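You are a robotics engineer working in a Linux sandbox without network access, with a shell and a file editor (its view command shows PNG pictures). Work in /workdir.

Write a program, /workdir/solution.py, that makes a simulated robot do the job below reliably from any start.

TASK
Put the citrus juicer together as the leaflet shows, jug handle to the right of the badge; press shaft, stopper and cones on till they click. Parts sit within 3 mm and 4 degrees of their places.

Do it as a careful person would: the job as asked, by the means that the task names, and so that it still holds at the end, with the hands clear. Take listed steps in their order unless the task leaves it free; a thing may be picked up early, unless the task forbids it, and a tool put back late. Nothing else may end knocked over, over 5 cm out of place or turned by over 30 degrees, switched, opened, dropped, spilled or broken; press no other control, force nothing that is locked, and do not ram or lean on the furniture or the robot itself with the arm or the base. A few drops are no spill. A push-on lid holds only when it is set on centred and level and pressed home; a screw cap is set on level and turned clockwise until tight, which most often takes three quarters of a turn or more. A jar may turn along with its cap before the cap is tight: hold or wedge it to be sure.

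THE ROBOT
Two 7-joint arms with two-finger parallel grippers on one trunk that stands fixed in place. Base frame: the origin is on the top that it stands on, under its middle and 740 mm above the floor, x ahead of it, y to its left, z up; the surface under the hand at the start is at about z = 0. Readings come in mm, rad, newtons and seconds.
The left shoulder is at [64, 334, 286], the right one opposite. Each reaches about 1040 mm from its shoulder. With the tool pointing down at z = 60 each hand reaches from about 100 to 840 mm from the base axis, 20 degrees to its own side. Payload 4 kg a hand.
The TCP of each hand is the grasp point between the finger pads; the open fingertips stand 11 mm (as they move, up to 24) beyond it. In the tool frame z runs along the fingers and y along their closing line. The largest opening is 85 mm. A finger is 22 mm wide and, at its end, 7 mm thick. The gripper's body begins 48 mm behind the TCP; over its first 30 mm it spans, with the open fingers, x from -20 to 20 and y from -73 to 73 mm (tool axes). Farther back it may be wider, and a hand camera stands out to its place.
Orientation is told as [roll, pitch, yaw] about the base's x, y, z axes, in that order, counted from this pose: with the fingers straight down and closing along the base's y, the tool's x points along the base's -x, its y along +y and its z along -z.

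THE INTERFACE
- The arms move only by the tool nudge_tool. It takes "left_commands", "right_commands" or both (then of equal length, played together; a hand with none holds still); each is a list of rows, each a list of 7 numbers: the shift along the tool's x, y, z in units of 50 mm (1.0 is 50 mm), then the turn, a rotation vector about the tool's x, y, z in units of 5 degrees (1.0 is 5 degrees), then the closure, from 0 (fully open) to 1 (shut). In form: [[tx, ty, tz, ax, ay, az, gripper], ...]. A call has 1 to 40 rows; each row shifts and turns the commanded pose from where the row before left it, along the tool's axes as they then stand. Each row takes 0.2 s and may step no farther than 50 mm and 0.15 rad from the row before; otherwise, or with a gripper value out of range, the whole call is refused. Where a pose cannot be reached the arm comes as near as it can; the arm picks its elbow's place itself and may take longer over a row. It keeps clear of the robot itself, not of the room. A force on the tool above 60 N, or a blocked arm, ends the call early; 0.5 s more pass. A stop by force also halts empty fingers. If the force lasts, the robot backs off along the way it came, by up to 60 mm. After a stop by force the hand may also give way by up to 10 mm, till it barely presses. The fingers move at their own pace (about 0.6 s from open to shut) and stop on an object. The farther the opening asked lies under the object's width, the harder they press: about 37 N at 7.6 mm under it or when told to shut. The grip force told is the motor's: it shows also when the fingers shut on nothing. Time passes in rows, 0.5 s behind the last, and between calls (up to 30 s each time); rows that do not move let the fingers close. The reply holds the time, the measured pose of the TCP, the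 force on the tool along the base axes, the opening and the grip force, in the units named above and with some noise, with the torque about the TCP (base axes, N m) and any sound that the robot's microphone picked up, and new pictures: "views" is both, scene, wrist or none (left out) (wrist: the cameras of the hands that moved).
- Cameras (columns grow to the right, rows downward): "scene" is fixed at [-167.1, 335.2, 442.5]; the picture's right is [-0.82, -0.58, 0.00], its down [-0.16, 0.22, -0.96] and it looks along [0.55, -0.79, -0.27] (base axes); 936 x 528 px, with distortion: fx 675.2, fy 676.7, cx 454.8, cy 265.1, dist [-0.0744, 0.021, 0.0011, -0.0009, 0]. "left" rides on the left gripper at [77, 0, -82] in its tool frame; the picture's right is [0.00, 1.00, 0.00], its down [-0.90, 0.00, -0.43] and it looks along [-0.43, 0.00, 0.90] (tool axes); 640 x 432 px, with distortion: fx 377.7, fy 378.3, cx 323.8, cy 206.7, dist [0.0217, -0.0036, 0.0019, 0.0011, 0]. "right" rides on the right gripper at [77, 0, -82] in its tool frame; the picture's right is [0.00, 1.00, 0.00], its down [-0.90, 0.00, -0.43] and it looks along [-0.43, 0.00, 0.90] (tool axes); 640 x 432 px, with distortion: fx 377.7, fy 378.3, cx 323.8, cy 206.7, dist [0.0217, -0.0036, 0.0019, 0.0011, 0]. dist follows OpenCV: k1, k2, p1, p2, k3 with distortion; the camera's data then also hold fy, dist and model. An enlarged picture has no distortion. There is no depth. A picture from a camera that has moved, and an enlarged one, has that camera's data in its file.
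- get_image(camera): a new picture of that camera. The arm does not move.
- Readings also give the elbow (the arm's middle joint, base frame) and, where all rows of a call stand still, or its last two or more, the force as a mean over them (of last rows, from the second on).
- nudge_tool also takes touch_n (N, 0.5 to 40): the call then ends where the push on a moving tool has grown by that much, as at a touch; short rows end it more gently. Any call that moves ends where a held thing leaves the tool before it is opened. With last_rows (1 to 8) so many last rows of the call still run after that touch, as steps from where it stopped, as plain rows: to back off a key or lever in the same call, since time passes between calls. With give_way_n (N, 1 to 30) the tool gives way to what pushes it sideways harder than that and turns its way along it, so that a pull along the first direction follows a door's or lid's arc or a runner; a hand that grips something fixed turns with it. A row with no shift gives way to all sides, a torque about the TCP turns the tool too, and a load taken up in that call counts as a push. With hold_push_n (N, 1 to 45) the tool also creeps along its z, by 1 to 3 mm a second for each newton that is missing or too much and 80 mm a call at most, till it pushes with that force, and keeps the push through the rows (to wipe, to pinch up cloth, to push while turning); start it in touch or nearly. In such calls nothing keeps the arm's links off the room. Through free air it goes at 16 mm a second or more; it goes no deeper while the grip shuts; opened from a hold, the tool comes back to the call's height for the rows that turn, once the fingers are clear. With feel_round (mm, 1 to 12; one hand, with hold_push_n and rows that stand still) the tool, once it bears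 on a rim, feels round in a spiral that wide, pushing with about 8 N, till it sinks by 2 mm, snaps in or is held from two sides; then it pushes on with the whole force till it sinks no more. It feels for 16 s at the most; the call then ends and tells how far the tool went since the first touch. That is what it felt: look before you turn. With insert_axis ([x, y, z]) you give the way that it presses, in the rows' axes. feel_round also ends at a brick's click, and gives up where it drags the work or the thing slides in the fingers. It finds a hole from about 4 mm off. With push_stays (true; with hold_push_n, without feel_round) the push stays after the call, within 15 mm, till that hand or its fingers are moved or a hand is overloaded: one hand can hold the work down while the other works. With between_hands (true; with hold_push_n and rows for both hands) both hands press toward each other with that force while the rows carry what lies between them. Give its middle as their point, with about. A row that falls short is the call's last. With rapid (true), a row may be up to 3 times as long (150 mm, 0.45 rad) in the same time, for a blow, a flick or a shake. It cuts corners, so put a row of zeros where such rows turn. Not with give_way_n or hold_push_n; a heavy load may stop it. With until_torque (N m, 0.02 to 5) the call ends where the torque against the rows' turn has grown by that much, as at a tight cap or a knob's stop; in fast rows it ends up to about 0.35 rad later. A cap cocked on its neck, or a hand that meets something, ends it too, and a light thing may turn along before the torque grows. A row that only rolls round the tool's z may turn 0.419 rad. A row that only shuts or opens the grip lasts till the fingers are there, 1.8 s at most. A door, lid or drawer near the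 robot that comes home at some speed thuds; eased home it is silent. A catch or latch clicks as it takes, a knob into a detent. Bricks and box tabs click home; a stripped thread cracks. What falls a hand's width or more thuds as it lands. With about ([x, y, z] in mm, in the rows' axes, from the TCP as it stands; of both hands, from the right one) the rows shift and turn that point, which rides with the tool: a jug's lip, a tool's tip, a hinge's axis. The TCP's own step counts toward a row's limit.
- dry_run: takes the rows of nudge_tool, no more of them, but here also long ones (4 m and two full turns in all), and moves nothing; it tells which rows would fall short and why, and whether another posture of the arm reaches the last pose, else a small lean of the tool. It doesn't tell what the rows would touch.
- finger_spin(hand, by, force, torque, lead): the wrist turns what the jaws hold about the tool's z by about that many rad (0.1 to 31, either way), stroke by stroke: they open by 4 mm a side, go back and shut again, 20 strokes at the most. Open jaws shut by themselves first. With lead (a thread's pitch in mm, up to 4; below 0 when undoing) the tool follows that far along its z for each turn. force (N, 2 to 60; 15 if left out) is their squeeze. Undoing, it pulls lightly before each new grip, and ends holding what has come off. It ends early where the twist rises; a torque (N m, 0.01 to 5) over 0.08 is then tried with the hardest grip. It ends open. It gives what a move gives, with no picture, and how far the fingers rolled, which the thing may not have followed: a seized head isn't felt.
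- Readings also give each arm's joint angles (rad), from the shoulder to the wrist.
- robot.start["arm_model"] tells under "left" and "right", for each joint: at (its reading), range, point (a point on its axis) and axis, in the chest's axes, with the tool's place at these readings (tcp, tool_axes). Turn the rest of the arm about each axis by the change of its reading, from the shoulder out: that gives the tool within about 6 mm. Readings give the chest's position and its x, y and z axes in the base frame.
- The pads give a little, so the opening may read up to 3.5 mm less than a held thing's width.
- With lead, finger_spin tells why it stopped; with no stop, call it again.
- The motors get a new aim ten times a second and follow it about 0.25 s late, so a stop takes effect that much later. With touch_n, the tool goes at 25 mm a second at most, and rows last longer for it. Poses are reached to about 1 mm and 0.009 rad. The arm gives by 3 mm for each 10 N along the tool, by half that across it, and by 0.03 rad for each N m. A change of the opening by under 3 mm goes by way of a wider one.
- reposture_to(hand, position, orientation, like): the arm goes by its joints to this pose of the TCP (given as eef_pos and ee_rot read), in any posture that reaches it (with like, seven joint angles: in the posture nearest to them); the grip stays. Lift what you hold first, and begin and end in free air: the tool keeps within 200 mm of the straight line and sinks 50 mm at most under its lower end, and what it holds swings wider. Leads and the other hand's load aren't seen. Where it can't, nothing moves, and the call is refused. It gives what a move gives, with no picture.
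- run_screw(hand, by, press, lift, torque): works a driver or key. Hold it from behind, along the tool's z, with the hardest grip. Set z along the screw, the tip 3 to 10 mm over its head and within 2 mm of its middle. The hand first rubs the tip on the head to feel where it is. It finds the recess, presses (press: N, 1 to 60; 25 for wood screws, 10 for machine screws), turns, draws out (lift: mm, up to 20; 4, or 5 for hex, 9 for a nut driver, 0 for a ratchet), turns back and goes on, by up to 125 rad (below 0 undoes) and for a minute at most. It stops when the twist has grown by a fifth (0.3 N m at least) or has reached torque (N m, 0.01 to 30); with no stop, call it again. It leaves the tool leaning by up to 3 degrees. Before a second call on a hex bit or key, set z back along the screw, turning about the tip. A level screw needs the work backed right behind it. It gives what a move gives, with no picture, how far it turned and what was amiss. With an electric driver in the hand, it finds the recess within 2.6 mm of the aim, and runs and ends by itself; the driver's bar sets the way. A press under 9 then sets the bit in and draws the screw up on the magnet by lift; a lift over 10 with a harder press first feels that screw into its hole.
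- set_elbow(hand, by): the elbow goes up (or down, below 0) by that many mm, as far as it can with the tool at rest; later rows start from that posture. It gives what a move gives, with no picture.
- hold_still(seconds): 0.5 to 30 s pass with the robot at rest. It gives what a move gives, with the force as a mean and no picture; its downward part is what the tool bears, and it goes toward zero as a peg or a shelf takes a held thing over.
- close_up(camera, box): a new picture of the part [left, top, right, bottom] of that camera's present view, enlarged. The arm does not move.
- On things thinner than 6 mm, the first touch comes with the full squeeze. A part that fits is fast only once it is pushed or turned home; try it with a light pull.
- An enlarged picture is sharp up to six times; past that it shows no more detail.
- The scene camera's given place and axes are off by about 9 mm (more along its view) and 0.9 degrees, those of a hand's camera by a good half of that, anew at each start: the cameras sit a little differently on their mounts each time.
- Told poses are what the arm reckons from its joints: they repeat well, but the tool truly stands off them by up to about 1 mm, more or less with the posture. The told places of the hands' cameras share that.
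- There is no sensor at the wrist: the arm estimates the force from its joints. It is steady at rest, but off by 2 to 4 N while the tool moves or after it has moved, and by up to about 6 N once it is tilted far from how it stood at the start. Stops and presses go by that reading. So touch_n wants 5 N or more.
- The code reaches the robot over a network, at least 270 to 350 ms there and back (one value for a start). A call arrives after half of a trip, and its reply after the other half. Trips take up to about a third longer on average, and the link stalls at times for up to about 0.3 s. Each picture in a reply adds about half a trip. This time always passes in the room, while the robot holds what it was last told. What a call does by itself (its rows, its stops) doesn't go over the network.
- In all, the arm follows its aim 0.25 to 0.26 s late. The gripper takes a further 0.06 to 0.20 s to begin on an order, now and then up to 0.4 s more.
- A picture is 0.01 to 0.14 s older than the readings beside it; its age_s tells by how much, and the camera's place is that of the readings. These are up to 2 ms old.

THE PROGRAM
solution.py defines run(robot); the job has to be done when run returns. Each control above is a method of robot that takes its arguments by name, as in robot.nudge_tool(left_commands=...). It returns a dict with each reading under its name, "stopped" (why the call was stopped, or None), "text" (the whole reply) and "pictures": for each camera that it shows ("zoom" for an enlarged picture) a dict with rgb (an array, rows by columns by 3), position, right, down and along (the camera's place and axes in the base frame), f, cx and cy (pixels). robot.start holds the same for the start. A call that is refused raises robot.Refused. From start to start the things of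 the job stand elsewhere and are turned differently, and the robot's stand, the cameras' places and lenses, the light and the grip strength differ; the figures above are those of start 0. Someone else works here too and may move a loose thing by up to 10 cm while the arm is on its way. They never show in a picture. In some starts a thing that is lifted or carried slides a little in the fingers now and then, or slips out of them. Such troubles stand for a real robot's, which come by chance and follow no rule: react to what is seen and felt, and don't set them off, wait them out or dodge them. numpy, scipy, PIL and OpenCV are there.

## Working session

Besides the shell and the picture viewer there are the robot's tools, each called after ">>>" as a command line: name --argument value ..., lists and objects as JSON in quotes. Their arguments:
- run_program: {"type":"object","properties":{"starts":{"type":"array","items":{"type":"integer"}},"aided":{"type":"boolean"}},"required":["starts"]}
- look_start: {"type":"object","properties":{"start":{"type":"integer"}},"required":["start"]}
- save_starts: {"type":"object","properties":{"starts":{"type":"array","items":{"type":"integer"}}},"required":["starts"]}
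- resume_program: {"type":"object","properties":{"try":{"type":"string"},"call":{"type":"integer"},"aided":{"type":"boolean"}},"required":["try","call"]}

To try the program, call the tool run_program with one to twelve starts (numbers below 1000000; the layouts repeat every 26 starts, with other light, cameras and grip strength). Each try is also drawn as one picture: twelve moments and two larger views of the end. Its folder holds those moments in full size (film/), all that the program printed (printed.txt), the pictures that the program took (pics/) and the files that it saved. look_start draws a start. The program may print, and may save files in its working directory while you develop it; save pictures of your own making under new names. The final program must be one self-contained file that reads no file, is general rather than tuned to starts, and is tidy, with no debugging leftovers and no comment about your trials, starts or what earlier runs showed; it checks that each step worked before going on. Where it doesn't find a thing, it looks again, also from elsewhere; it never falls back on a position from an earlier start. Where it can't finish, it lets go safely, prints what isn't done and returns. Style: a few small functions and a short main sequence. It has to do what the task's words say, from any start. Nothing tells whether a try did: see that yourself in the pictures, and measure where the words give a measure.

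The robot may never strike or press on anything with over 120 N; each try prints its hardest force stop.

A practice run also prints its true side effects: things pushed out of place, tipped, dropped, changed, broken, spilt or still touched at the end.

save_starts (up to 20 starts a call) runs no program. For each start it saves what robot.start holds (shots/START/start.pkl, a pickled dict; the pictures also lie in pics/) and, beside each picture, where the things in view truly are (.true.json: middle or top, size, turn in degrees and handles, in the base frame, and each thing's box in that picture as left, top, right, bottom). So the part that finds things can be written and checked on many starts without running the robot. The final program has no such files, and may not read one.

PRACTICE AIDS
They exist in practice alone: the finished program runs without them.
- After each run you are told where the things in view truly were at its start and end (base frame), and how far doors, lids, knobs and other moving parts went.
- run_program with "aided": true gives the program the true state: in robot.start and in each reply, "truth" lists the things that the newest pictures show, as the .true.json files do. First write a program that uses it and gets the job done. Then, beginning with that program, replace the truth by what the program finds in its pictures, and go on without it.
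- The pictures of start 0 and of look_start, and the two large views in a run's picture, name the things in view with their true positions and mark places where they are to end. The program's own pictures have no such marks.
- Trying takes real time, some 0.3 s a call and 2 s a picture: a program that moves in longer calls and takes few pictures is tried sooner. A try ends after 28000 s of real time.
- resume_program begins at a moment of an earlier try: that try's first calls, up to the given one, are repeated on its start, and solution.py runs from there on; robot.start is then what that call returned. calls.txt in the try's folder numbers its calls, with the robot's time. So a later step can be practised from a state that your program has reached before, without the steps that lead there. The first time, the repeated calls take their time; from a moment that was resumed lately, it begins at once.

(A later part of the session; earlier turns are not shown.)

```bash
cd /workdir && cat src/a_*.py src/b_*.py
```

```text
"""Puts the citrus juicer together, part by part, with the two hand cameras.

Lengths are in mm and turns in degrees, joint angles in rad; a pose is a 4 x 4 matrix in the base frame.
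"""
from contextlib import suppress
from dataclasses import dataclass, replace
from functools import cached_property
from itertools import islice, product

import cv2
import numpy as np
from numpy.linalg import inv, norm
from scipy.optimize import least_squares
from scipy.spatial.distance import cdist
from scipy.spatial.transform import Rotation


class Setback(Exception):
    """A step did not work."""


# ---------------------------------------------------------------- poses

def shift(x=0.0, y=0.0, z=0.0):
    pose = np.eye(4)
    pose[:3, 3] = x, y, z
    return pose


def turn(x=0.0, y=0.0, z=0.0):
    pose = np.eye(4)
    pose[:3, :3] = cv2.Rodrigues(np.radians([x, y, z], dtype=float))[0]
    return pose


def nudged(change):
    return shift(*change[:3]) @ turn(*change[3:])


def moved(pose, points):
    return np.asarray(points) @ pose[:3, :3].T + pose[:3, 3]


def turn_of(pose):
    return Rotation.from_matrix(pose[:3, :3]).as_rotvec(degrees=True)


def change_between(pose, other):
    """The shift and the turn, in the pose's axes, that lead to the other pose."""
    change = inv(pose) @ other
    return np.r_[change[:3, 3], turn_of(change)]


def is_near(pose, other, mm, degrees):
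    change = change_between(pose, other)
    return norm(change[:3]) < mm and norm(change[3:]) < degrees


def heading(vector):
    return np.degrees(np.arctan2(vector[1], vector[0]))


def yaw_of(pose):
    return heading(pose[:, 1]) - 90


def lean_of(pose):
    return np.degrees(np.arccos(np.clip(pose[2, 2], -1, 1)))


def is_fallen(pose):
    return lean_of(pose) > 20


def wrapped(angle, period=360):
    return (angle + period / 2) % period - period / 2


def unit(vectors):
    return vectors / np.maximum(norm(vectors, axis=-1, keepdims=True), 1e-9)


def grid(xs, ys, zs=(0,)):
    return np.stack(np.meshgrid(xs, ys, zs, indexing="ij"), -1).reshape(-1, 3).astype(float)


def span(reach, step):
    return np.arange(-reach, reach + step / 2, step)


DOWN = turn(y=180)


# ---------------------------------------------------------------- the parts

class Turned:
    """A solid of revolution of one colour. Its (radius, height) profile runs anticlockwise;
    at the `blunt` heights its corners show no edge."""
    CELL = 0.25

    def __init__(self, colour, profile, place=shift(), blunt=()):
        self.colour, self.profile, self.place, self.blunt = colour, np.array(profile, float), place, blunt
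        self.section = np.zeros((self.profile.max(0)[::-1] / self.CELL + 3).astype(int), np.uint8)
        cv2.fillPoly(self.section, [np.int32(np.round(self.profile / self.CELL + (0, 1)))], 1)
        self.section = cv2.erode(self.section, np.ones((3, 3)))
        self.hull = np.vstack([self.ring(r, z, 13) for r, z in cv2.convexHull(np.float32(profile))[:, 0] if r])

    def holds(self, points):
        x, y, z = np.moveaxis(moved(inv(self.place), points) / self.CELL, -1, 0)
        rows, columns = self.section.shape
        return self.section[np.clip(z + 1.5, 0, rows - 1).astype(int),
                            np.clip(np.hypot(x, y) + 0.5, 0, columns - 1).astype(int)] > 0

    def filling(self, count):
        """Points spread through the solid."""
        cells = np.argwhere(self.section)
        z, r = cells[np.linspace(0, len(cells) - 1, count).astype(int)].T * self.CELL
        angle = 2.4 * np.arange(count)
        return moved(self.place, np.c_[r * np.cos(angle), r * np.sin(angle), z])

    def ring(self, r, z, count):
        angle = np.linspace(0, 2 * np.pi, count)
        return moved(self.place, np.c_[r * np.cos(angle), r * np.sin(angle), np.full(count, z)])

    def lines(self, eye):
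        """Its sharp rings, and its outline as seen from the eye."""
        eye = moved(inv(self.place), eye)
        for (r, z), (r2, z2) in zip(self.profile, np.roll(self.profile, -1, 0)):
            if r and z not in self.blunt:
                yield self.ring(r, z, int(np.clip(3 * r, 24, 80)))
            facing = (r + (r2 - r) / (z2 - z) * (eye[2] - z)) / (norm(eye[:2]) + 1e-9) if z2 > z else 1
            for side in (-1, 1) if abs(facing) < 0.9 else ():
                angle = np.arctan2(eye[1], eye[0]) + side * np.arccos(facing)
                ends = np.outer([r, r2], [np.cos(angle), np.sin(angle), 0]) + np.outer([z, z2], [0, 0, 1])
                yield moved(self.place, np.linspace(*ends, 2 + int((z2 - z) / 2)))


class Shape:
    """Turned solids, and coloured patches (grids of points) that show how the part is turned."""

    def __init__(self, *solids, patches=()):
        self.solids, self.patches = solids, patches
        centred = tuple(s for s in solids if norm(s.place[:2, 2:]) < 1e-6)
        self.core = self if centred == solids and not patches else Shape(*centred)
        self.pieces = [s.hull for s in solids] + [p.reshape(-1, 3) for _, p in patches]
        self.hull = np.vstack(self.pieces)
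        self.radius, self.top = norm(self.hull[:, :2], axis=1).max(), self.hull[:, 2].max()
        self.middle = np.array([0, 0, self.top / 2])
        self.colours = [(s.colour, s.filling(40)) for s in solids] + [(c, p.reshape(-1, 3)) for c, p in patches]

    def topped(self, other, place):
        """This shape with the other one on it."""
        solids = [(s, s.place) for s in self.solids] + [(s, place @ s.place) for s in other.solids]
        return Shape(*(Turned("mixed", s.profile, at, s.blunt) for s, at in solids), patches=self.patches)

    def lying(self, tilt):
        """The pose in which it lies on the table at this tilt, with its middle over the origin."""
        pose = turn(y=tilt) @ shift(*-self.middle)
        return shift(z=-moved(pose, self.hull)[:, 2].min()) @ pose

    def drums(self, pose):
        """Drums that cover the shape. A drum is an upright cylinder (x, y, z, radius, half height, padding)."""
        if is_fallen(pose):
            return np.array([[*point, 4, 4, 0] for point in moved(pose, np.vstack([self.hull, self.colours[0][1]]))])
        outer = [p for p in self.pieces if norm(p[:, :2], axis=1).max() > self.core.radius + 1]
        pieces = [moved(pose, p) for p in [s.hull for s in self.core.solids] + outer]
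        middles = [(p.min(0) + p.max(0)) / 2 for p in pieces]
        return np.array([[*m, norm((p - m)[:, :2], axis=1).max(), np.ptp(p[:, 2]) / 2, 0] for p, m in zip(pieces, middles)])

    def hides(self, points, eye):
        rays = points[:, None] + unit(eye - points)[:, None] * np.arange(1, 140, 1.5)[:, None]
        return np.any([solid.holds(rays).any(1) for solid in self.solids], 0)

    def edges(self, eye):
        """Points on the edges that the eye sees, and the edges' directions."""
        lines = [line for solid in self.solids for line in solid.lines(eye)]
        lines += [line for _, p in self.patches for line in (p[0], p[-1], p[:, 0], p[:, -1])]
        points = np.vstack([(line[1:] + line[:-1]) / 2 for line in lines])
        ways = unit(np.vstack([np.diff(line, axis=0) for line in lines]))
        seen = ~self.hides(points, eye)
        return points[seen], ways[seen]


@dataclass(eq=False)
class Part:
    name: str
    shape: Shape
    seat: tuple = (0, 0, 0)     # where its foot belongs, in the frame of the juicer's base
    onto: "Part" = None         # the part that it has to be lined up with
    entry: float = 0            # how far above its seat it is free of the juicer
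    short: float = 2.5          # how far above its seat it is guided well enough to be let go
    width: float = 0            # between the fingers
    tips: float = 0             # height of the fingertips over its foot
    rim: float = 0              # radius of the wall by which a wide part is held
    lean: float = 48            # how far the hand may lean to take it
    clicks: bool = False
    period: float = 0           # turn after which it looks the same; 0 for a round part
    leeway: float = 180         # how far it may have turned since it was last seen
    falls: tuple = ()           # the tilts at which it may lie when it has tipped over, the usual one first


def badge():
    angle, z = np.meshgrid(np.radians(span(30, 3)), np.linspace(20.3, 48.7, 15))
    r = 69.9 - 0.115 * z
    return np.dstack([r * np.sin(angle), -r * np.cos(angle), z])


def blade(side):
    return grid(side * np.linspace(14, 45, 16), span(1.9, 1.9), [9]).reshape(16, 3, 3)


SPOUT = -77
BASE = Part("juicer base", Shape(
    Turned("grey", [(0, 0), (67, 0), (69, 4), (62, 64), (61.9, 70), (57.8, 70), (56.6, 68), (56.6, 62), (19, 62),
                    (19, 70), (15.6, 70), (14.7, 68.5), (14.7, 62), (0, 62)], blunt=(0, 64, 68, 68.5, 62)),
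    patches=[("orange", badge())]), period=360)
SHAFT = Part("drive shaft", Shape(
    Turned("grey", [(0, 0), (12.5, 0), (14, 1.5), (14, 11.4), (6, 12), (6, 101.8), (4.1, 104), (0, 104)],
           blunt=(0, 12))),
    (0, 0, 62), BASE, entry=8, width=12, tips=74, clicks=True, falls=(95, 80, 66, 110))
JUG = Part("juice jug", Shape(
    Turned("grey", [(6.8, 12), (50.5, 12), (50.5, 0), (55.5, 0), (55.5, 11), (60, 11.5), (60, 70), (57, 70),
                    (57, 15), (10.6, 15), (10.6, 60), (6.8, 60)], blunt=(11,)),
    Turned("grey", [(0, 36), (11, 36), (11, 61), (7.8, 61), (7, 43), (0, 43)], shift(SPOUT), blunt=(43,)),
    Turned("orange", [(0, 27), (5.6, 27), (5.6, 55), (0, 55)], shift(92.5), blunt=(27, 55)),
    Turned("orange", [(0, 66), (6, 66), (6, 86), (0, 86)], shift(z=59) @ turn(y=90), blunt=(66, 86))),
    (0, 0, 62), SHAFT, entry=104, width=21, tips=40, lean=24, period=360)
STOPPER = Part("spout stopper", Shape(
    Turned("orange", [(0, 0), (5, 0), (6.3, 1.5), (6.3, 7), (11, 7.5), (11, 20.3), (9.6, 22), (0, 22)], blunt=(0, 7))),
    (SPOUT, 0, 116), JUG, entry=7, width=22, tips=9.5, clicks=True, falls=(90, 180, 56, 64))
SIEVE = Part("fine juice sieve", Shape(
    Turned("grey", [(11.6, 0), (55.5, 0), (55.5, 12.9), (62.8, 13), (62.8, 26.7), (60, 27), (60, 15.4), (53, 15.5),
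                    (53, 2.4), (11.6, 2.5)], blunt=(12.9, 15.4, 2.4))),
    (0, 0, 119), SHAFT, entry=47, width=3, tips=17, rim=61.4, lean=24)
STRAINER = Part("pulp strainer", Shape(
    Turned("orange", [(7.6, 0), (51.5, 0), (51.5, 6.9), (58.8, 7), (58.8, 33.8), (55.8, 33.8), (55.8, 9.9),
                      (48.8, 10), (48.8, 2.4), (7.6, 2.5)], blunt=(6.9, 9.9, 2.4))),
    (0, 0, 127), SIEVE, entry=39, width=3, tips=21.5, rim=57.3, lean=24)
WIPER = Part("pulp wiper", Shape(
    Turned("green", [(6.6, 0), (13, 0), (13, 16), (6.6, 16)]), patches=[("green", blade(-1)), ("green", blade(1))]),
    (0, 0, 130), SHAFT, entry=36, width=26, tips=3, period=180)
SMALL_CONE = Part("small reamer cone", Shape(
    Turned("yellow", [(0, 0), (26, 0), (26, 2.6), (21, 3), (21, 13), (17, 24), (10.5, 34), (3.5, 39.5), (0, 40)],
           blunt=(3, 24, 34, 39.5))),
    (0, 0, 147), SHAFT, entry=19, short=4, width=42, tips=4.5, clicks=True, falls=(115,))
LARGE_CONE = Part("large reamer cone", Shape(
    Turned("grey", [(0, 0), (29, 0), (29, 13), (26.5, 26), (20, 39), (6, 52), (0, 53)], blunt=(26, 39, 52))),
    (0, 0, 150), SMALL_CONE, entry=37, short=12, width=58, tips=2, clicks=True, falls=(119, 134, 101))
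COVER = Part("dust cover", Shape(
    Turned("grey", [(0, 0), (62.8, 0), (62.8, 8), (59.5, 9), (55, 35), (49, 44), (36, 55), (0, 55)], blunt=(9, 35, 44)),
    Turned("orange", [(0, 55), (11.7, 55), (11.7, 71.5), (10.4, 73), (0, 73)])),
    (0, 0, 155), STRAINER, entry=48, width=23, tips=57.5)
STEPS = [SHAFT, JUG, STOPPER, SIEVE, STRAINER, WIPER, SMALL_CONE, LARGE_CONE, COVER]
```

```bash
cd /workdir && cat src/g_*.py
```

```text
# ---------------------------------------------------------------- handling the parts

HOVER = 18              # how far over the juicer a part is lined up
FINGER_CORNER = 17      # how high the middle of a leaning finger's end has to stay over the table
SAG = 0.6               # how far the foot of a part that is held by its rim swings toward the fingers
ATTEMPTS = 6


def grasps(part, place, arm, tilts):
    """Ways to take the part, as (tilt, pose of the tool in the part's frame)."""
    outward = arm.bearing(place) - heading(place[:, 0])
    for tilt, yaw in product(tilts, outward + np.arange(0, 360, 10)):
        if part is not WIPER or abs(wrapped(yaw, 180)) < 39:
            height = part.tips + 11 * np.abs(turn(y=tilt)[2, :3]).sum()
            yield tilt, turn(z=yaw) @ shift(0, part.rim, height) @ DOWN @ turn(y=tilt) @ shift(z=11 - fingertips(part.width))


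def is_from_above(grasp):
    return lean_of(grasp) > 110


def rest_for(part, grasp):
    """The pose in which the part can be put down with this grasp: upright, or else on its side."""
    return shift() if is_from_above(grasp) else part.shape.lying(part.falls[0]) @ turn(z=-heading(grasp[:, 2]))


def righting_grasps(part, place):
    """Ways to take a part that has tipped over, as (cost, pose of the tool in the part's frame).
    At best the hand leans halfway toward the side that is to come up."""
    inverted, top = lean_of(place) > 150, part.shape.top
    waists = [top - FINGER_CORNER] if inverted else (42, 66, 90) if part is SHAFT else [max(FINGER_CORNER, 0.4 * top)]
    for waist, spin, lean, yaw in product(waists, range(0, 360, 30) if inverted else [heading(-place[2])], range(36, 130, 6), (0, 180)):
        lift = max(FINGER_CORNER - moved(part.shape.lying(90) if inverted else place, (0, 0, waist))[2], 0)
        grasp = (turn(z=spin) @ shift(-lift, 0, waist) @ turn(y=-lean - 90 * inverted) @ turn(z=yaw) @ DOWN
                 @ shift(z=11 - fingertips(part.width)))
        hand = balls(rest_for(part, grasp) @ grasp, hand_balls(part.width + 12))
        if (hand[:, 2] > hand[:, 5]).all():
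            yield min(abs(lean - 48), 30), grasp


def approach(part, tool):
    """The poses from which the hand looks at the part, hovers over it and grips it; then two that it passes on the way."""
    depth = part.shape.top - part.tips
    return [tool @ shift(z=-depth - back) for back in (130, 15, -depth, 55, 90)]


def fingers_clear(shape, tool, width):
    """Whether the fingers keep off the shape while they hold something this wide and let it go."""
    across = width / 2 + np.arange(0, 15, 1.5)
    points = grid(span(13, 2), np.r_[-across, across], np.arange(1.5, -50, -3))
    points[points[:, 2] < -33, 0] *= 1.6
    return not any(solid.holds(moved(tool @ shift(z=fingertips(width)), points)).any() for solid in shape.solids)


def seat_for(bench, part, arm, hold):
    """The pose on the juicer, in its frame, to which the arm best brings the part when it holds it like this; or None."""
    juicer = bench.places[bench.juicer]
    seats = [shift(*part.seat) @ turn(z=yaw) for yaw in np.arange(0, 360, part.period or 15)]
    options = [(0, arm, [shift(z=rise) @ juicer @ seat @ inv(hold) for rise in (part.entry + HOVER, 0)], seat) for seat in seats]
    return next((seat for *_, seat in bench.ranked(options, 85, [bench.juicer, part])
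                 if fingers_clear(bench.juicer.shape, seat @ inv(hold), part.width)), None)


def free_places(bench, part, arms):
    """Open places on the table that one of these arms reaches with ease, the nearest first."""
    places = [shift(*spot) for spot in moved(bench.leaflet, grid(np.arange(bench.front + 120, 0, 30), span(360, 30)))]
    things, footprint = bench.things([part]), np.array([[0, 0, 30, part.shape.radius, 30, 0]])
    places = [place for place in places if any(290 < arm.distance(place) < 640 for arm in arms)
              and gap_between(footprint + np.r_[place[:3, 3], 0, 0, 0], things) > 35]
    return sorted(places, key=lambda place: norm((place - bench.places.get(part, bench.arm.pose))[:2, 3]))


def set_down_poses(bench, part, arm, hold, arms):
    """Where the arm can put the part, held like this, on the table for one of these arms: upright if the hold allows."""
    grasp, rest = inv(hold), rest_for(part, inv(hold))
    for place in free_places(bench, part, arms):
        poses = [place @ turn(z=arm.bearing(place) + yaw - heading((rest @ grasp)[:, 1])) @ rest for yaw in range(0, 360, 30)]
        options = [(0, arm, approach(part, pose @ grasp)[1:3] + [shift(z=40) @ pose @ grasp], pose) for pose in poses]
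        yield from (pose for *_, pose in bench.ranked(options, part.width + 12, [part]))


def is_hidden(part, place, grasp):
    """Whether the robot's posts would come between the camera and the part on the way to this grasp."""
    rays = np.linspace([moved(place, part.shape.middle)], [moved(pose, MOUNT[:3, 3]) for pose in approach(part, place @ grasp)], 16)
    return gap_between(np.pad(np.vstack(rays), ((0, 0), (0, 3))), POSTS) < 8


def pickups(bench, part, place, arms, tilts, least=-4):
    """The (arm, grasp) by which the part can well be taken from the place, the best first."""
    options = [(1.5 * abs(tilt) + 50 * is_hidden(part, place, grasp), arm, approach(part, place @ grasp), grasp) for arm in arms
               for tilt, grasp in (righting_grasps(part, place) if is_fallen(place) else grasps(part, place, arm, tilts))]
    ways = bench.ranked(options, part.width + 12, [part], least)
    return [(arm, grasp) for cost, arm, _, grasp in ways if cost < ways[0][0] + 60]


def direct_way(bench, part, ways):
    """The first (arm, grasp) that takes the part straight onto the juicer, or None."""
    return next(((arm, grasp) for arm, grasp in ways if seat_for(bench, part, arm, inv(grasp)) is not None), None)


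def plan(bench, part):
    """The arm and the grasp for the part; and a place on the table, if it has to be taken anew from there."""
    place, tilts = bench.places[part], span(part.lean, 12)
    arms = [arm for arm in bench.arms if arm in bench.calibrated or calibration_choices(bench, arm)]
    ways = pickups(bench, part, place, arms, tilts) or pickups(bench, part, place, arms, tilts, least=-14)
    if not is_fallen(place) and (way := direct_way(bench, part, ways)):
        return *way, None
    fitters = [arm for arm in arms
               if any(seat_for(bench, part, arm, inv(grasp)) is not None for _, grasp in grasps(part, shift(), arm, [0]))]
    for arm, grasp in sorted(ways, key=lambda way: not is_from_above(way[1])):
        for stopover in islice(set_down_poses(bench, part, arm, inv(grasp), fitters), 0, 600, 19):
            onward = pickups(bench, part, stopover, arms, [0])
            if any(is_from_above(way[1]) for way in onward) if is_fallen(stopover) else direct_way(bench, part, onward):
                return arm, grasp, stopover
    raise Setback(f"the {part.name} is out of reach")


def height_of(part, pose):
    return moved(pose, part.shape.hull)[:, 2].min()


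def is_held(arm, part):
    return arm.closure == 1 and max(part.width - 5, 1) < arm.opening < part.width + 3


def pick(bench, part, arm, grasp):
    bench.go(arm, approach(part, bench.places[part] @ grasp)[0])
    bench.touched.add(part)
    view = measure(bench, part, play=13, least=0.35)
    if part.period:
        bench.places[part] = swivel(view, part.shape, bench.places[part])
        right, seen = colour_match(view, part.shape.colours[-1:], bench.places[part], IN_PLACE)
        if seen > 0.5 and right < 0.2:
            raise Setback(f"the {part.name} does not point the way it seemed to")
    arm.grip(part.width + 12)
    arm.slide(approach(part, bench.places[part] @ grasp)[1], step=5, touch_n=10)
    measure(bench, part, play=3.5, least=0.1)
    if not arm.slide(bench.places[part] @ grasp, step=3, touch_n=8):
        raise Setback(f"the fingers do not get round the {part.name}")
    arm.grip(0)
    if not is_held(arm, part):
        raise Setback(f"the fingers missed the {part.name}")
    view = measure(bench, part, least=0, shifts=moved(turn(z=yaw_of(arm.pose)), grid(span(1.5, 0.75), span(7.5, 0.75))))
    arm.load, arm.hold = part, shift(y=SAG * bool(part.rim)) @ inv(view.tool) @ bench.places[part]
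    arm.sighted = sight_load(arm, view)
    lift(bench, arm)


def lift(bench, arm):
    """Lifts the load straight up; or, where something hangs over a leaning hand, back the way the hand came."""
    def room(pose):
        halfway = arm.aim @ nudged(change_between(arm.aim, pose) / 2)
        return min(bench.route_clearance(arm, [halfway, pose, arm.raised(pose, 300)]), 12)

    poses = [arm.raised(arm.aim, arm.aim[2, 3] + 40)] + [arm.aim @ shift(z=-back) for back in (70, 140)]
    arm.slide(max((pose for pose in poses if arm.posture(pose) is not None), key=room, default=poses[0]), step=10)


def sight_load(arm, view, slide=0):
    """The pose of the held part in the tool frame, as far as one picture tells it. It may have slid down this far."""
    shape, pose, shifts = arm.load.shape.core, view.tool @ arm.hold, grid([0], [0], np.arange(-slide, 0.1, 0.5))
    pose = shift(*shifts[(edge_match(view, shape, pose, shifts) + 0.01 * shifts[:, 2]).argmax()]) @ pose
    return inv(view.tool) @ fit(view, shape, pose, view.tool @ shift(z=15), (2, 1, 2, 3, 3, 3))[0]


def check_hold(arm):
    """Allows for how the part has sunk in the fingers. Tells whether it is still upright and in line."""
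    part = arm.load
    if not is_held(arm, part):
        raise Setback(f"the {part.name} has slipped out")
    change = change_between(arm.sighted, sight_load(arm, arm.zoom(part.shape, arm.pose @ arm.hold, 14), 14))
    slide = shift(z=change[2] * (change[2] < -1.5))
    arm.hold, arm.sighted = arm.hold @ slide, arm.sighted @ slide
    return norm(change[:2]) < 1.5 and norm(change[3:5]) * min(part.shape.core.radius, 60) < 160


def release(bench, arm):
    part = arm.load
    arm.grip(part.width + 12)
    arm.load = None
    if part not in bench.fitted:
        bench.places[part] = arm.pose @ arm.hold
    arm.slide(approach(part, arm.aim)[1], step=10)
    arm.grip(85)


def set_down(bench, arm, place):
    tool = place @ inv(arm.hold)
    bench.go(arm, shift(z=25) @ tool)
    check_hold(arm)
    arm.lower(shift(z=-8) @ tool)
    part = arm.load
    release(bench, arm)
    bench.places[part] = place


def sight_seat(bench, part, arm, grasp):
    """Measures the part's seat with the empty hand, from the very pose in which the hand will bring the part."""
    seat = seat_for(bench, part, arm, inv(grasp))
    bench.go(arm, shift(z=part.entry + HOVER) @ bench.places[bench.juicer] @ seat @ grasp)
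    measure(bench, bench.juicer, play=4)
    juicer = bench.places[bench.juicer]
    view, below = arm.zoom(part.shape.core, juicer @ seat, 20), juicer @ shift(*part.onto.seat)
    found = swivel(view, JUG.shape, below) if part is STOPPER else below
    found, agreement = fit(view, part.onto.shape, found, below, SIDEWAYS, [(bench.juicer.shape, juicer)] * (part is not STOPPER))
    if agreement < 0.25:
        raise Setback(f"the seat of the {part.name} is not where it should be")
    return found @ inv(below) @ juicer @ seat


def feel_in(arm, place):
    """Lowers the held part to the place; where it catches on a rim, tries a little to each side. Tells whether it got in."""
    for radius, angle in [(0, 0), *product([0.9], range(0, 360, 60)), *product([1.8], range(30, 360, 60))]:
        tool = shift(*moved(turn(z=angle), (radius, 0, 0))) @ place @ inv(arm.hold)
        arm.slide(shift(z=arm.aim[2, 3] - tool[2, 3]) @ tool)
        arm.lower(tool)
        in_line = check_hold(arm)
        if is_near(arm.pose @ arm.hold, shift(z=-2) @ place, 4, 1.5):
            return True
        if not in_line:
            break
        arm.slide(shift(z=4) @ arm.aim)
    return False


def insert(bench, arm, seat):
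    """Lowers the held part onto its seat. One that clicks is let go just short of it, so that it centres itself."""
    part = arm.load
    bench.go(arm, shift(z=part.entry + HOVER) @ seat @ inv(arm.hold))
    if not check_hold(arm):
        raise Setback(f"the {part.name} has slid askew in the fingers")
    if part.clicks:
        measure(bench, bench.juicer, play=4)
    arm.slide(shift(z=part.entry + 5) @ seat @ inv(arm.hold), step=1, touch_n=7)
    if not feel_in(arm, shift(z=part.short) @ seat) or not (part.clicks or arm.lower(shift(z=-9) @ arm.aim)):
        raise Setback(f"the {part.name} does not go home")
    release(bench, arm)


def press(bench, part):
    """Dabs on top of the part with the shut fingers, a little deeper each time, till it clicks.
    Fingers that bear on it for longer or harder than that drag the shaft out of its catch."""
    top = shift(*part.seat) @ shift(z=part.shape.top + fingertips(0))
    tools = [bench.places[bench.juicer] @ tool for tool in (top @ turn(z=yaw) @ DOWN for yaw in range(0, 360, 15))
             if fingers_clear(bench.juicer.shape, shift(z=3) @ tool, 0)]
    options = [(0, arm, [shift(z=15) @ tool, tool]) for arm in bench.calibrated for tool in tools]
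    for _, arm, (above, on) in bench.ranked(options, 0, [bench.juicer])[:1]:
        arm.grip(0)
        bench.go(arm, above)
        measure(bench, bench.juicer, play=4)
        snaps = arm.snaps
        arm.slide(shift(z=5) @ on, step=3)
        for stroke in np.arange(3, 9, 0.2):
            if arm.snaps == snaps:
                arm.dab(stroke)
        arm.slide(above, step=5)
        arm.grip(85)


def open_catches(bench):
    return sum(part.clicks for part in bench.fitted) - sum(arm.snaps - arm.pops for arm in bench.arms)


def press_home(bench):
    """Presses until a click has been heard for each catch, also for one that has sprung open again."""
    for part in 2 * [bench.fitted[-1], SHAFT, STOPPER]:
        if part.clicks and part in bench.fitted and open_catches(bench) > bench.lost_catches:
            press(bench, part)
    if SMALL_CONE in bench.fitted:
        bench.lost_catches = open_catches(bench)
    elif open_catches(bench) > 0:
        raise Setback("a catch does not click")


def inspect(bench, part):
    """Looks at the juicer. Gives the angle by which the part is turned on its seat, or None if it does not sit there."""
    place, seat = bench.places[bench.juicer], bench.seat(part)
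    whole, others = bench.juicer.shape.topped(part.shape, shift(*part.seat)), [(bench.juicer.shape.core, place)]
    view = bench.look_at(moved(place, (*part.seat[:2], whole.top)), 200, bench.calibrated)
    found = facing([view], part, seat)[0] if part.period and part not in bench.fitted[:-1] else seat
    view = bench.arm.zoom(whole, place, 10)
    found = swivel(view, part.shape, found) if part.period else seat
    found, agreement = track(view, part.shape, found, CLOSE_BY, (2, 2, 1.5, 0.7, 0.7, 0), others)
    if agreement > 0.52 and norm((found - seat)[:2, 3]) < 3.4 and abs((found - seat)[2, 3]) < 5 and lean_of(found) < 3.5:
        return wrapped(yaw_of(found) - yaw_of(seat), part.period or 360)


def seize(bench, part, angle=0, twist=0):
    """Grips the part that sits on the juicer turned by the angle, so that the hand has room for the twist."""
    place = bench.seat(part) @ turn(z=angle)
    options = [(0, arm, approach(part, place @ grasp) + [place @ turn(z=twist * k / 3) @ grasp for k in (1, 2, 3)], grasp)
               for arm in bench.calibrated for _, grasp in grasps(part, place, arm, [0])
               if fingers_clear(bench.juicer.shape, shift(*part.seat) @ turn(z=angle) @ grasp, part.width + 1)]
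    for _, arm, (_, above, *_), grasp in bench.ranked(options, 85, [bench.juicer, part])[:1]:
        bench.go(arm, shift(z=min(part.entry, 50)) @ above)
        found, agreement = track(arm.zoom(part.shape.core, place, 12), part.shape.core, place, CLOSE_BY, SIDEWAYS)
        arm.grip(part.width + 14)
        arm.lower((found if agreement > 0.45 else place) @ grasp)
        arm.grip(part.width - 7)
        if arm.opening > part.width - 5:
            arm.grip(0)
        if is_held(arm, part):
            arm.load, arm.hold, arm.sighted = part, inv(grasp), inv(grasp)
            return arm
    raise Setback(f"the fingers do not find the {part.name} on the juicer")


def true_up(bench, part):
    """Turns the part on its seat until it points the right way."""
    for leeway in (1.3, 1.3, 2.5, 2.5) if part is JUG else (3, 3, 3):
        angle = inspect(bench, part)
        if angle is None or abs(angle) < leeway:
            return
        twist = np.clip(-angle, -75, 75)
        arm = seize(bench, part, angle, twist)
        arm.slide(arm.aim @ arm.hold @ turn(z=twist) @ inv(arm.hold))
        release(bench, arm)
    raise Setback(f"the {part.name} does not turn to its place")


def secure(bench, part):
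    """Makes sure that all catches are closed, and that the part is turned as it should be; so the jug after its stopper."""
    press_home(bench)
    if part.period or part is STOPPER:
        true_up(bench, JUG if part is STOPPER else part)
        press_home(bench)


def bring(bench, part):
    """Takes the part onto the juicer, or to a stopover on the table if it has to be taken anew from there."""
    arm, grasp, stopover = plan(bench, part)
    if arm not in bench.calibrated:
        calibrate(bench, arm)
    if stopover is None:
        seat = sight_seat(bench, part, arm, grasp)
        pick(bench, part, arm, grasp)
        insert(bench, arm, seat)
    else:
        pick(bench, part, arm, grasp)
        set_down(bench, arm, stopover)


def add_part(bench, part):
    """Does what the part's whereabouts call for, until it is in its place."""
    for _ in range(8):
        on_table = part in bench.places and height_of(part, bench.places[part]) < 3
        if part in bench.fitted:
            return secure(bench, part)
        if not on_table and inspect(bench, part) is not None:
            bench.note_fitted(part)
        elif on_table and part not in bench.touched or hunt(bench, part):
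            bring(bench, part)
        elif part in bench.places and norm((bench.places[part] - bench.seat(part))[:2, 3]) < 15:
            seize(bench, part)
            free_hand(bench)
        else:
            raise Setback(f"the {part.name} is nowhere to be seen")
    raise Setback(f"the {part.name} does not stay in its place")


def free_hand(bench):
    """Stands what the hand holds on the table, and backs off."""
    arm, part = bench.arm, bench.arm.load
    if part and is_held(arm, part):
        if norm((arm.pose @ arm.hold - bench.seat(part))[:2, 3]) < 20:
            arm.slide(shift(z=part.seat[2] + part.entry + HOVER - (arm.pose @ arm.hold)[2, 3]) @ arm.aim, step=3, touch_n=10)
        with suppress(Setback, StopIteration):
            return set_down(bench, arm, next(set_down_poses(bench, part, arm, arm.hold, [arm])))
    if part and is_held(arm, part):
        arm.lower(shift(z=-8 - height_of(part, arm.pose @ arm.hold)) @ arm.aim)
    if part:
        return release(bench, arm)
    arm.grip(min(arm.opening + 12, 85))
    if arm.posture(arm.aim @ shift(z=-40)) is not None:
        arm.slide(arm.aim @ shift(z=-40))
    arm.grip(85)


def persist(bench, step, *things):
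    """Tries the step; after a setback anew, with an empty hand and a new look at the juicer."""
    for attempt in range(ATTEMPTS):
        try:
            if attempt:
                free_hand(bench)
                if bench.calibrated and step is not find_juicer:
                    find_juicer(bench)
            return step(bench, *things)
        except Setback as why:
            print("Setback:", why)
    raise Setback("too many setbacks")


def withdraw(bench):
    """Takes the hands clear, empty."""
    try:
        free_hand(bench)
        bench.go(bench.arm, bench.arm.home)
    except Setback as why:
        print("The hand could not be taken clear:", why)


def run(robot):
    bench, to_do = Bench(robot), list(STEPS)
    try:
        survey(bench)
        for part in STEPS:
            persist(bench, add_part, part)
            to_do.remove(part)
    except Setback as why:
        print(f"Giving up: {why}. Not done:", ", ".join(part.name for part in to_do))
    if bench.lost_catches > 0:
        print("Not done: a catch is open and does not click when pressed.")
    if bench.leaflet is not None:
        withdraw(bench)
```

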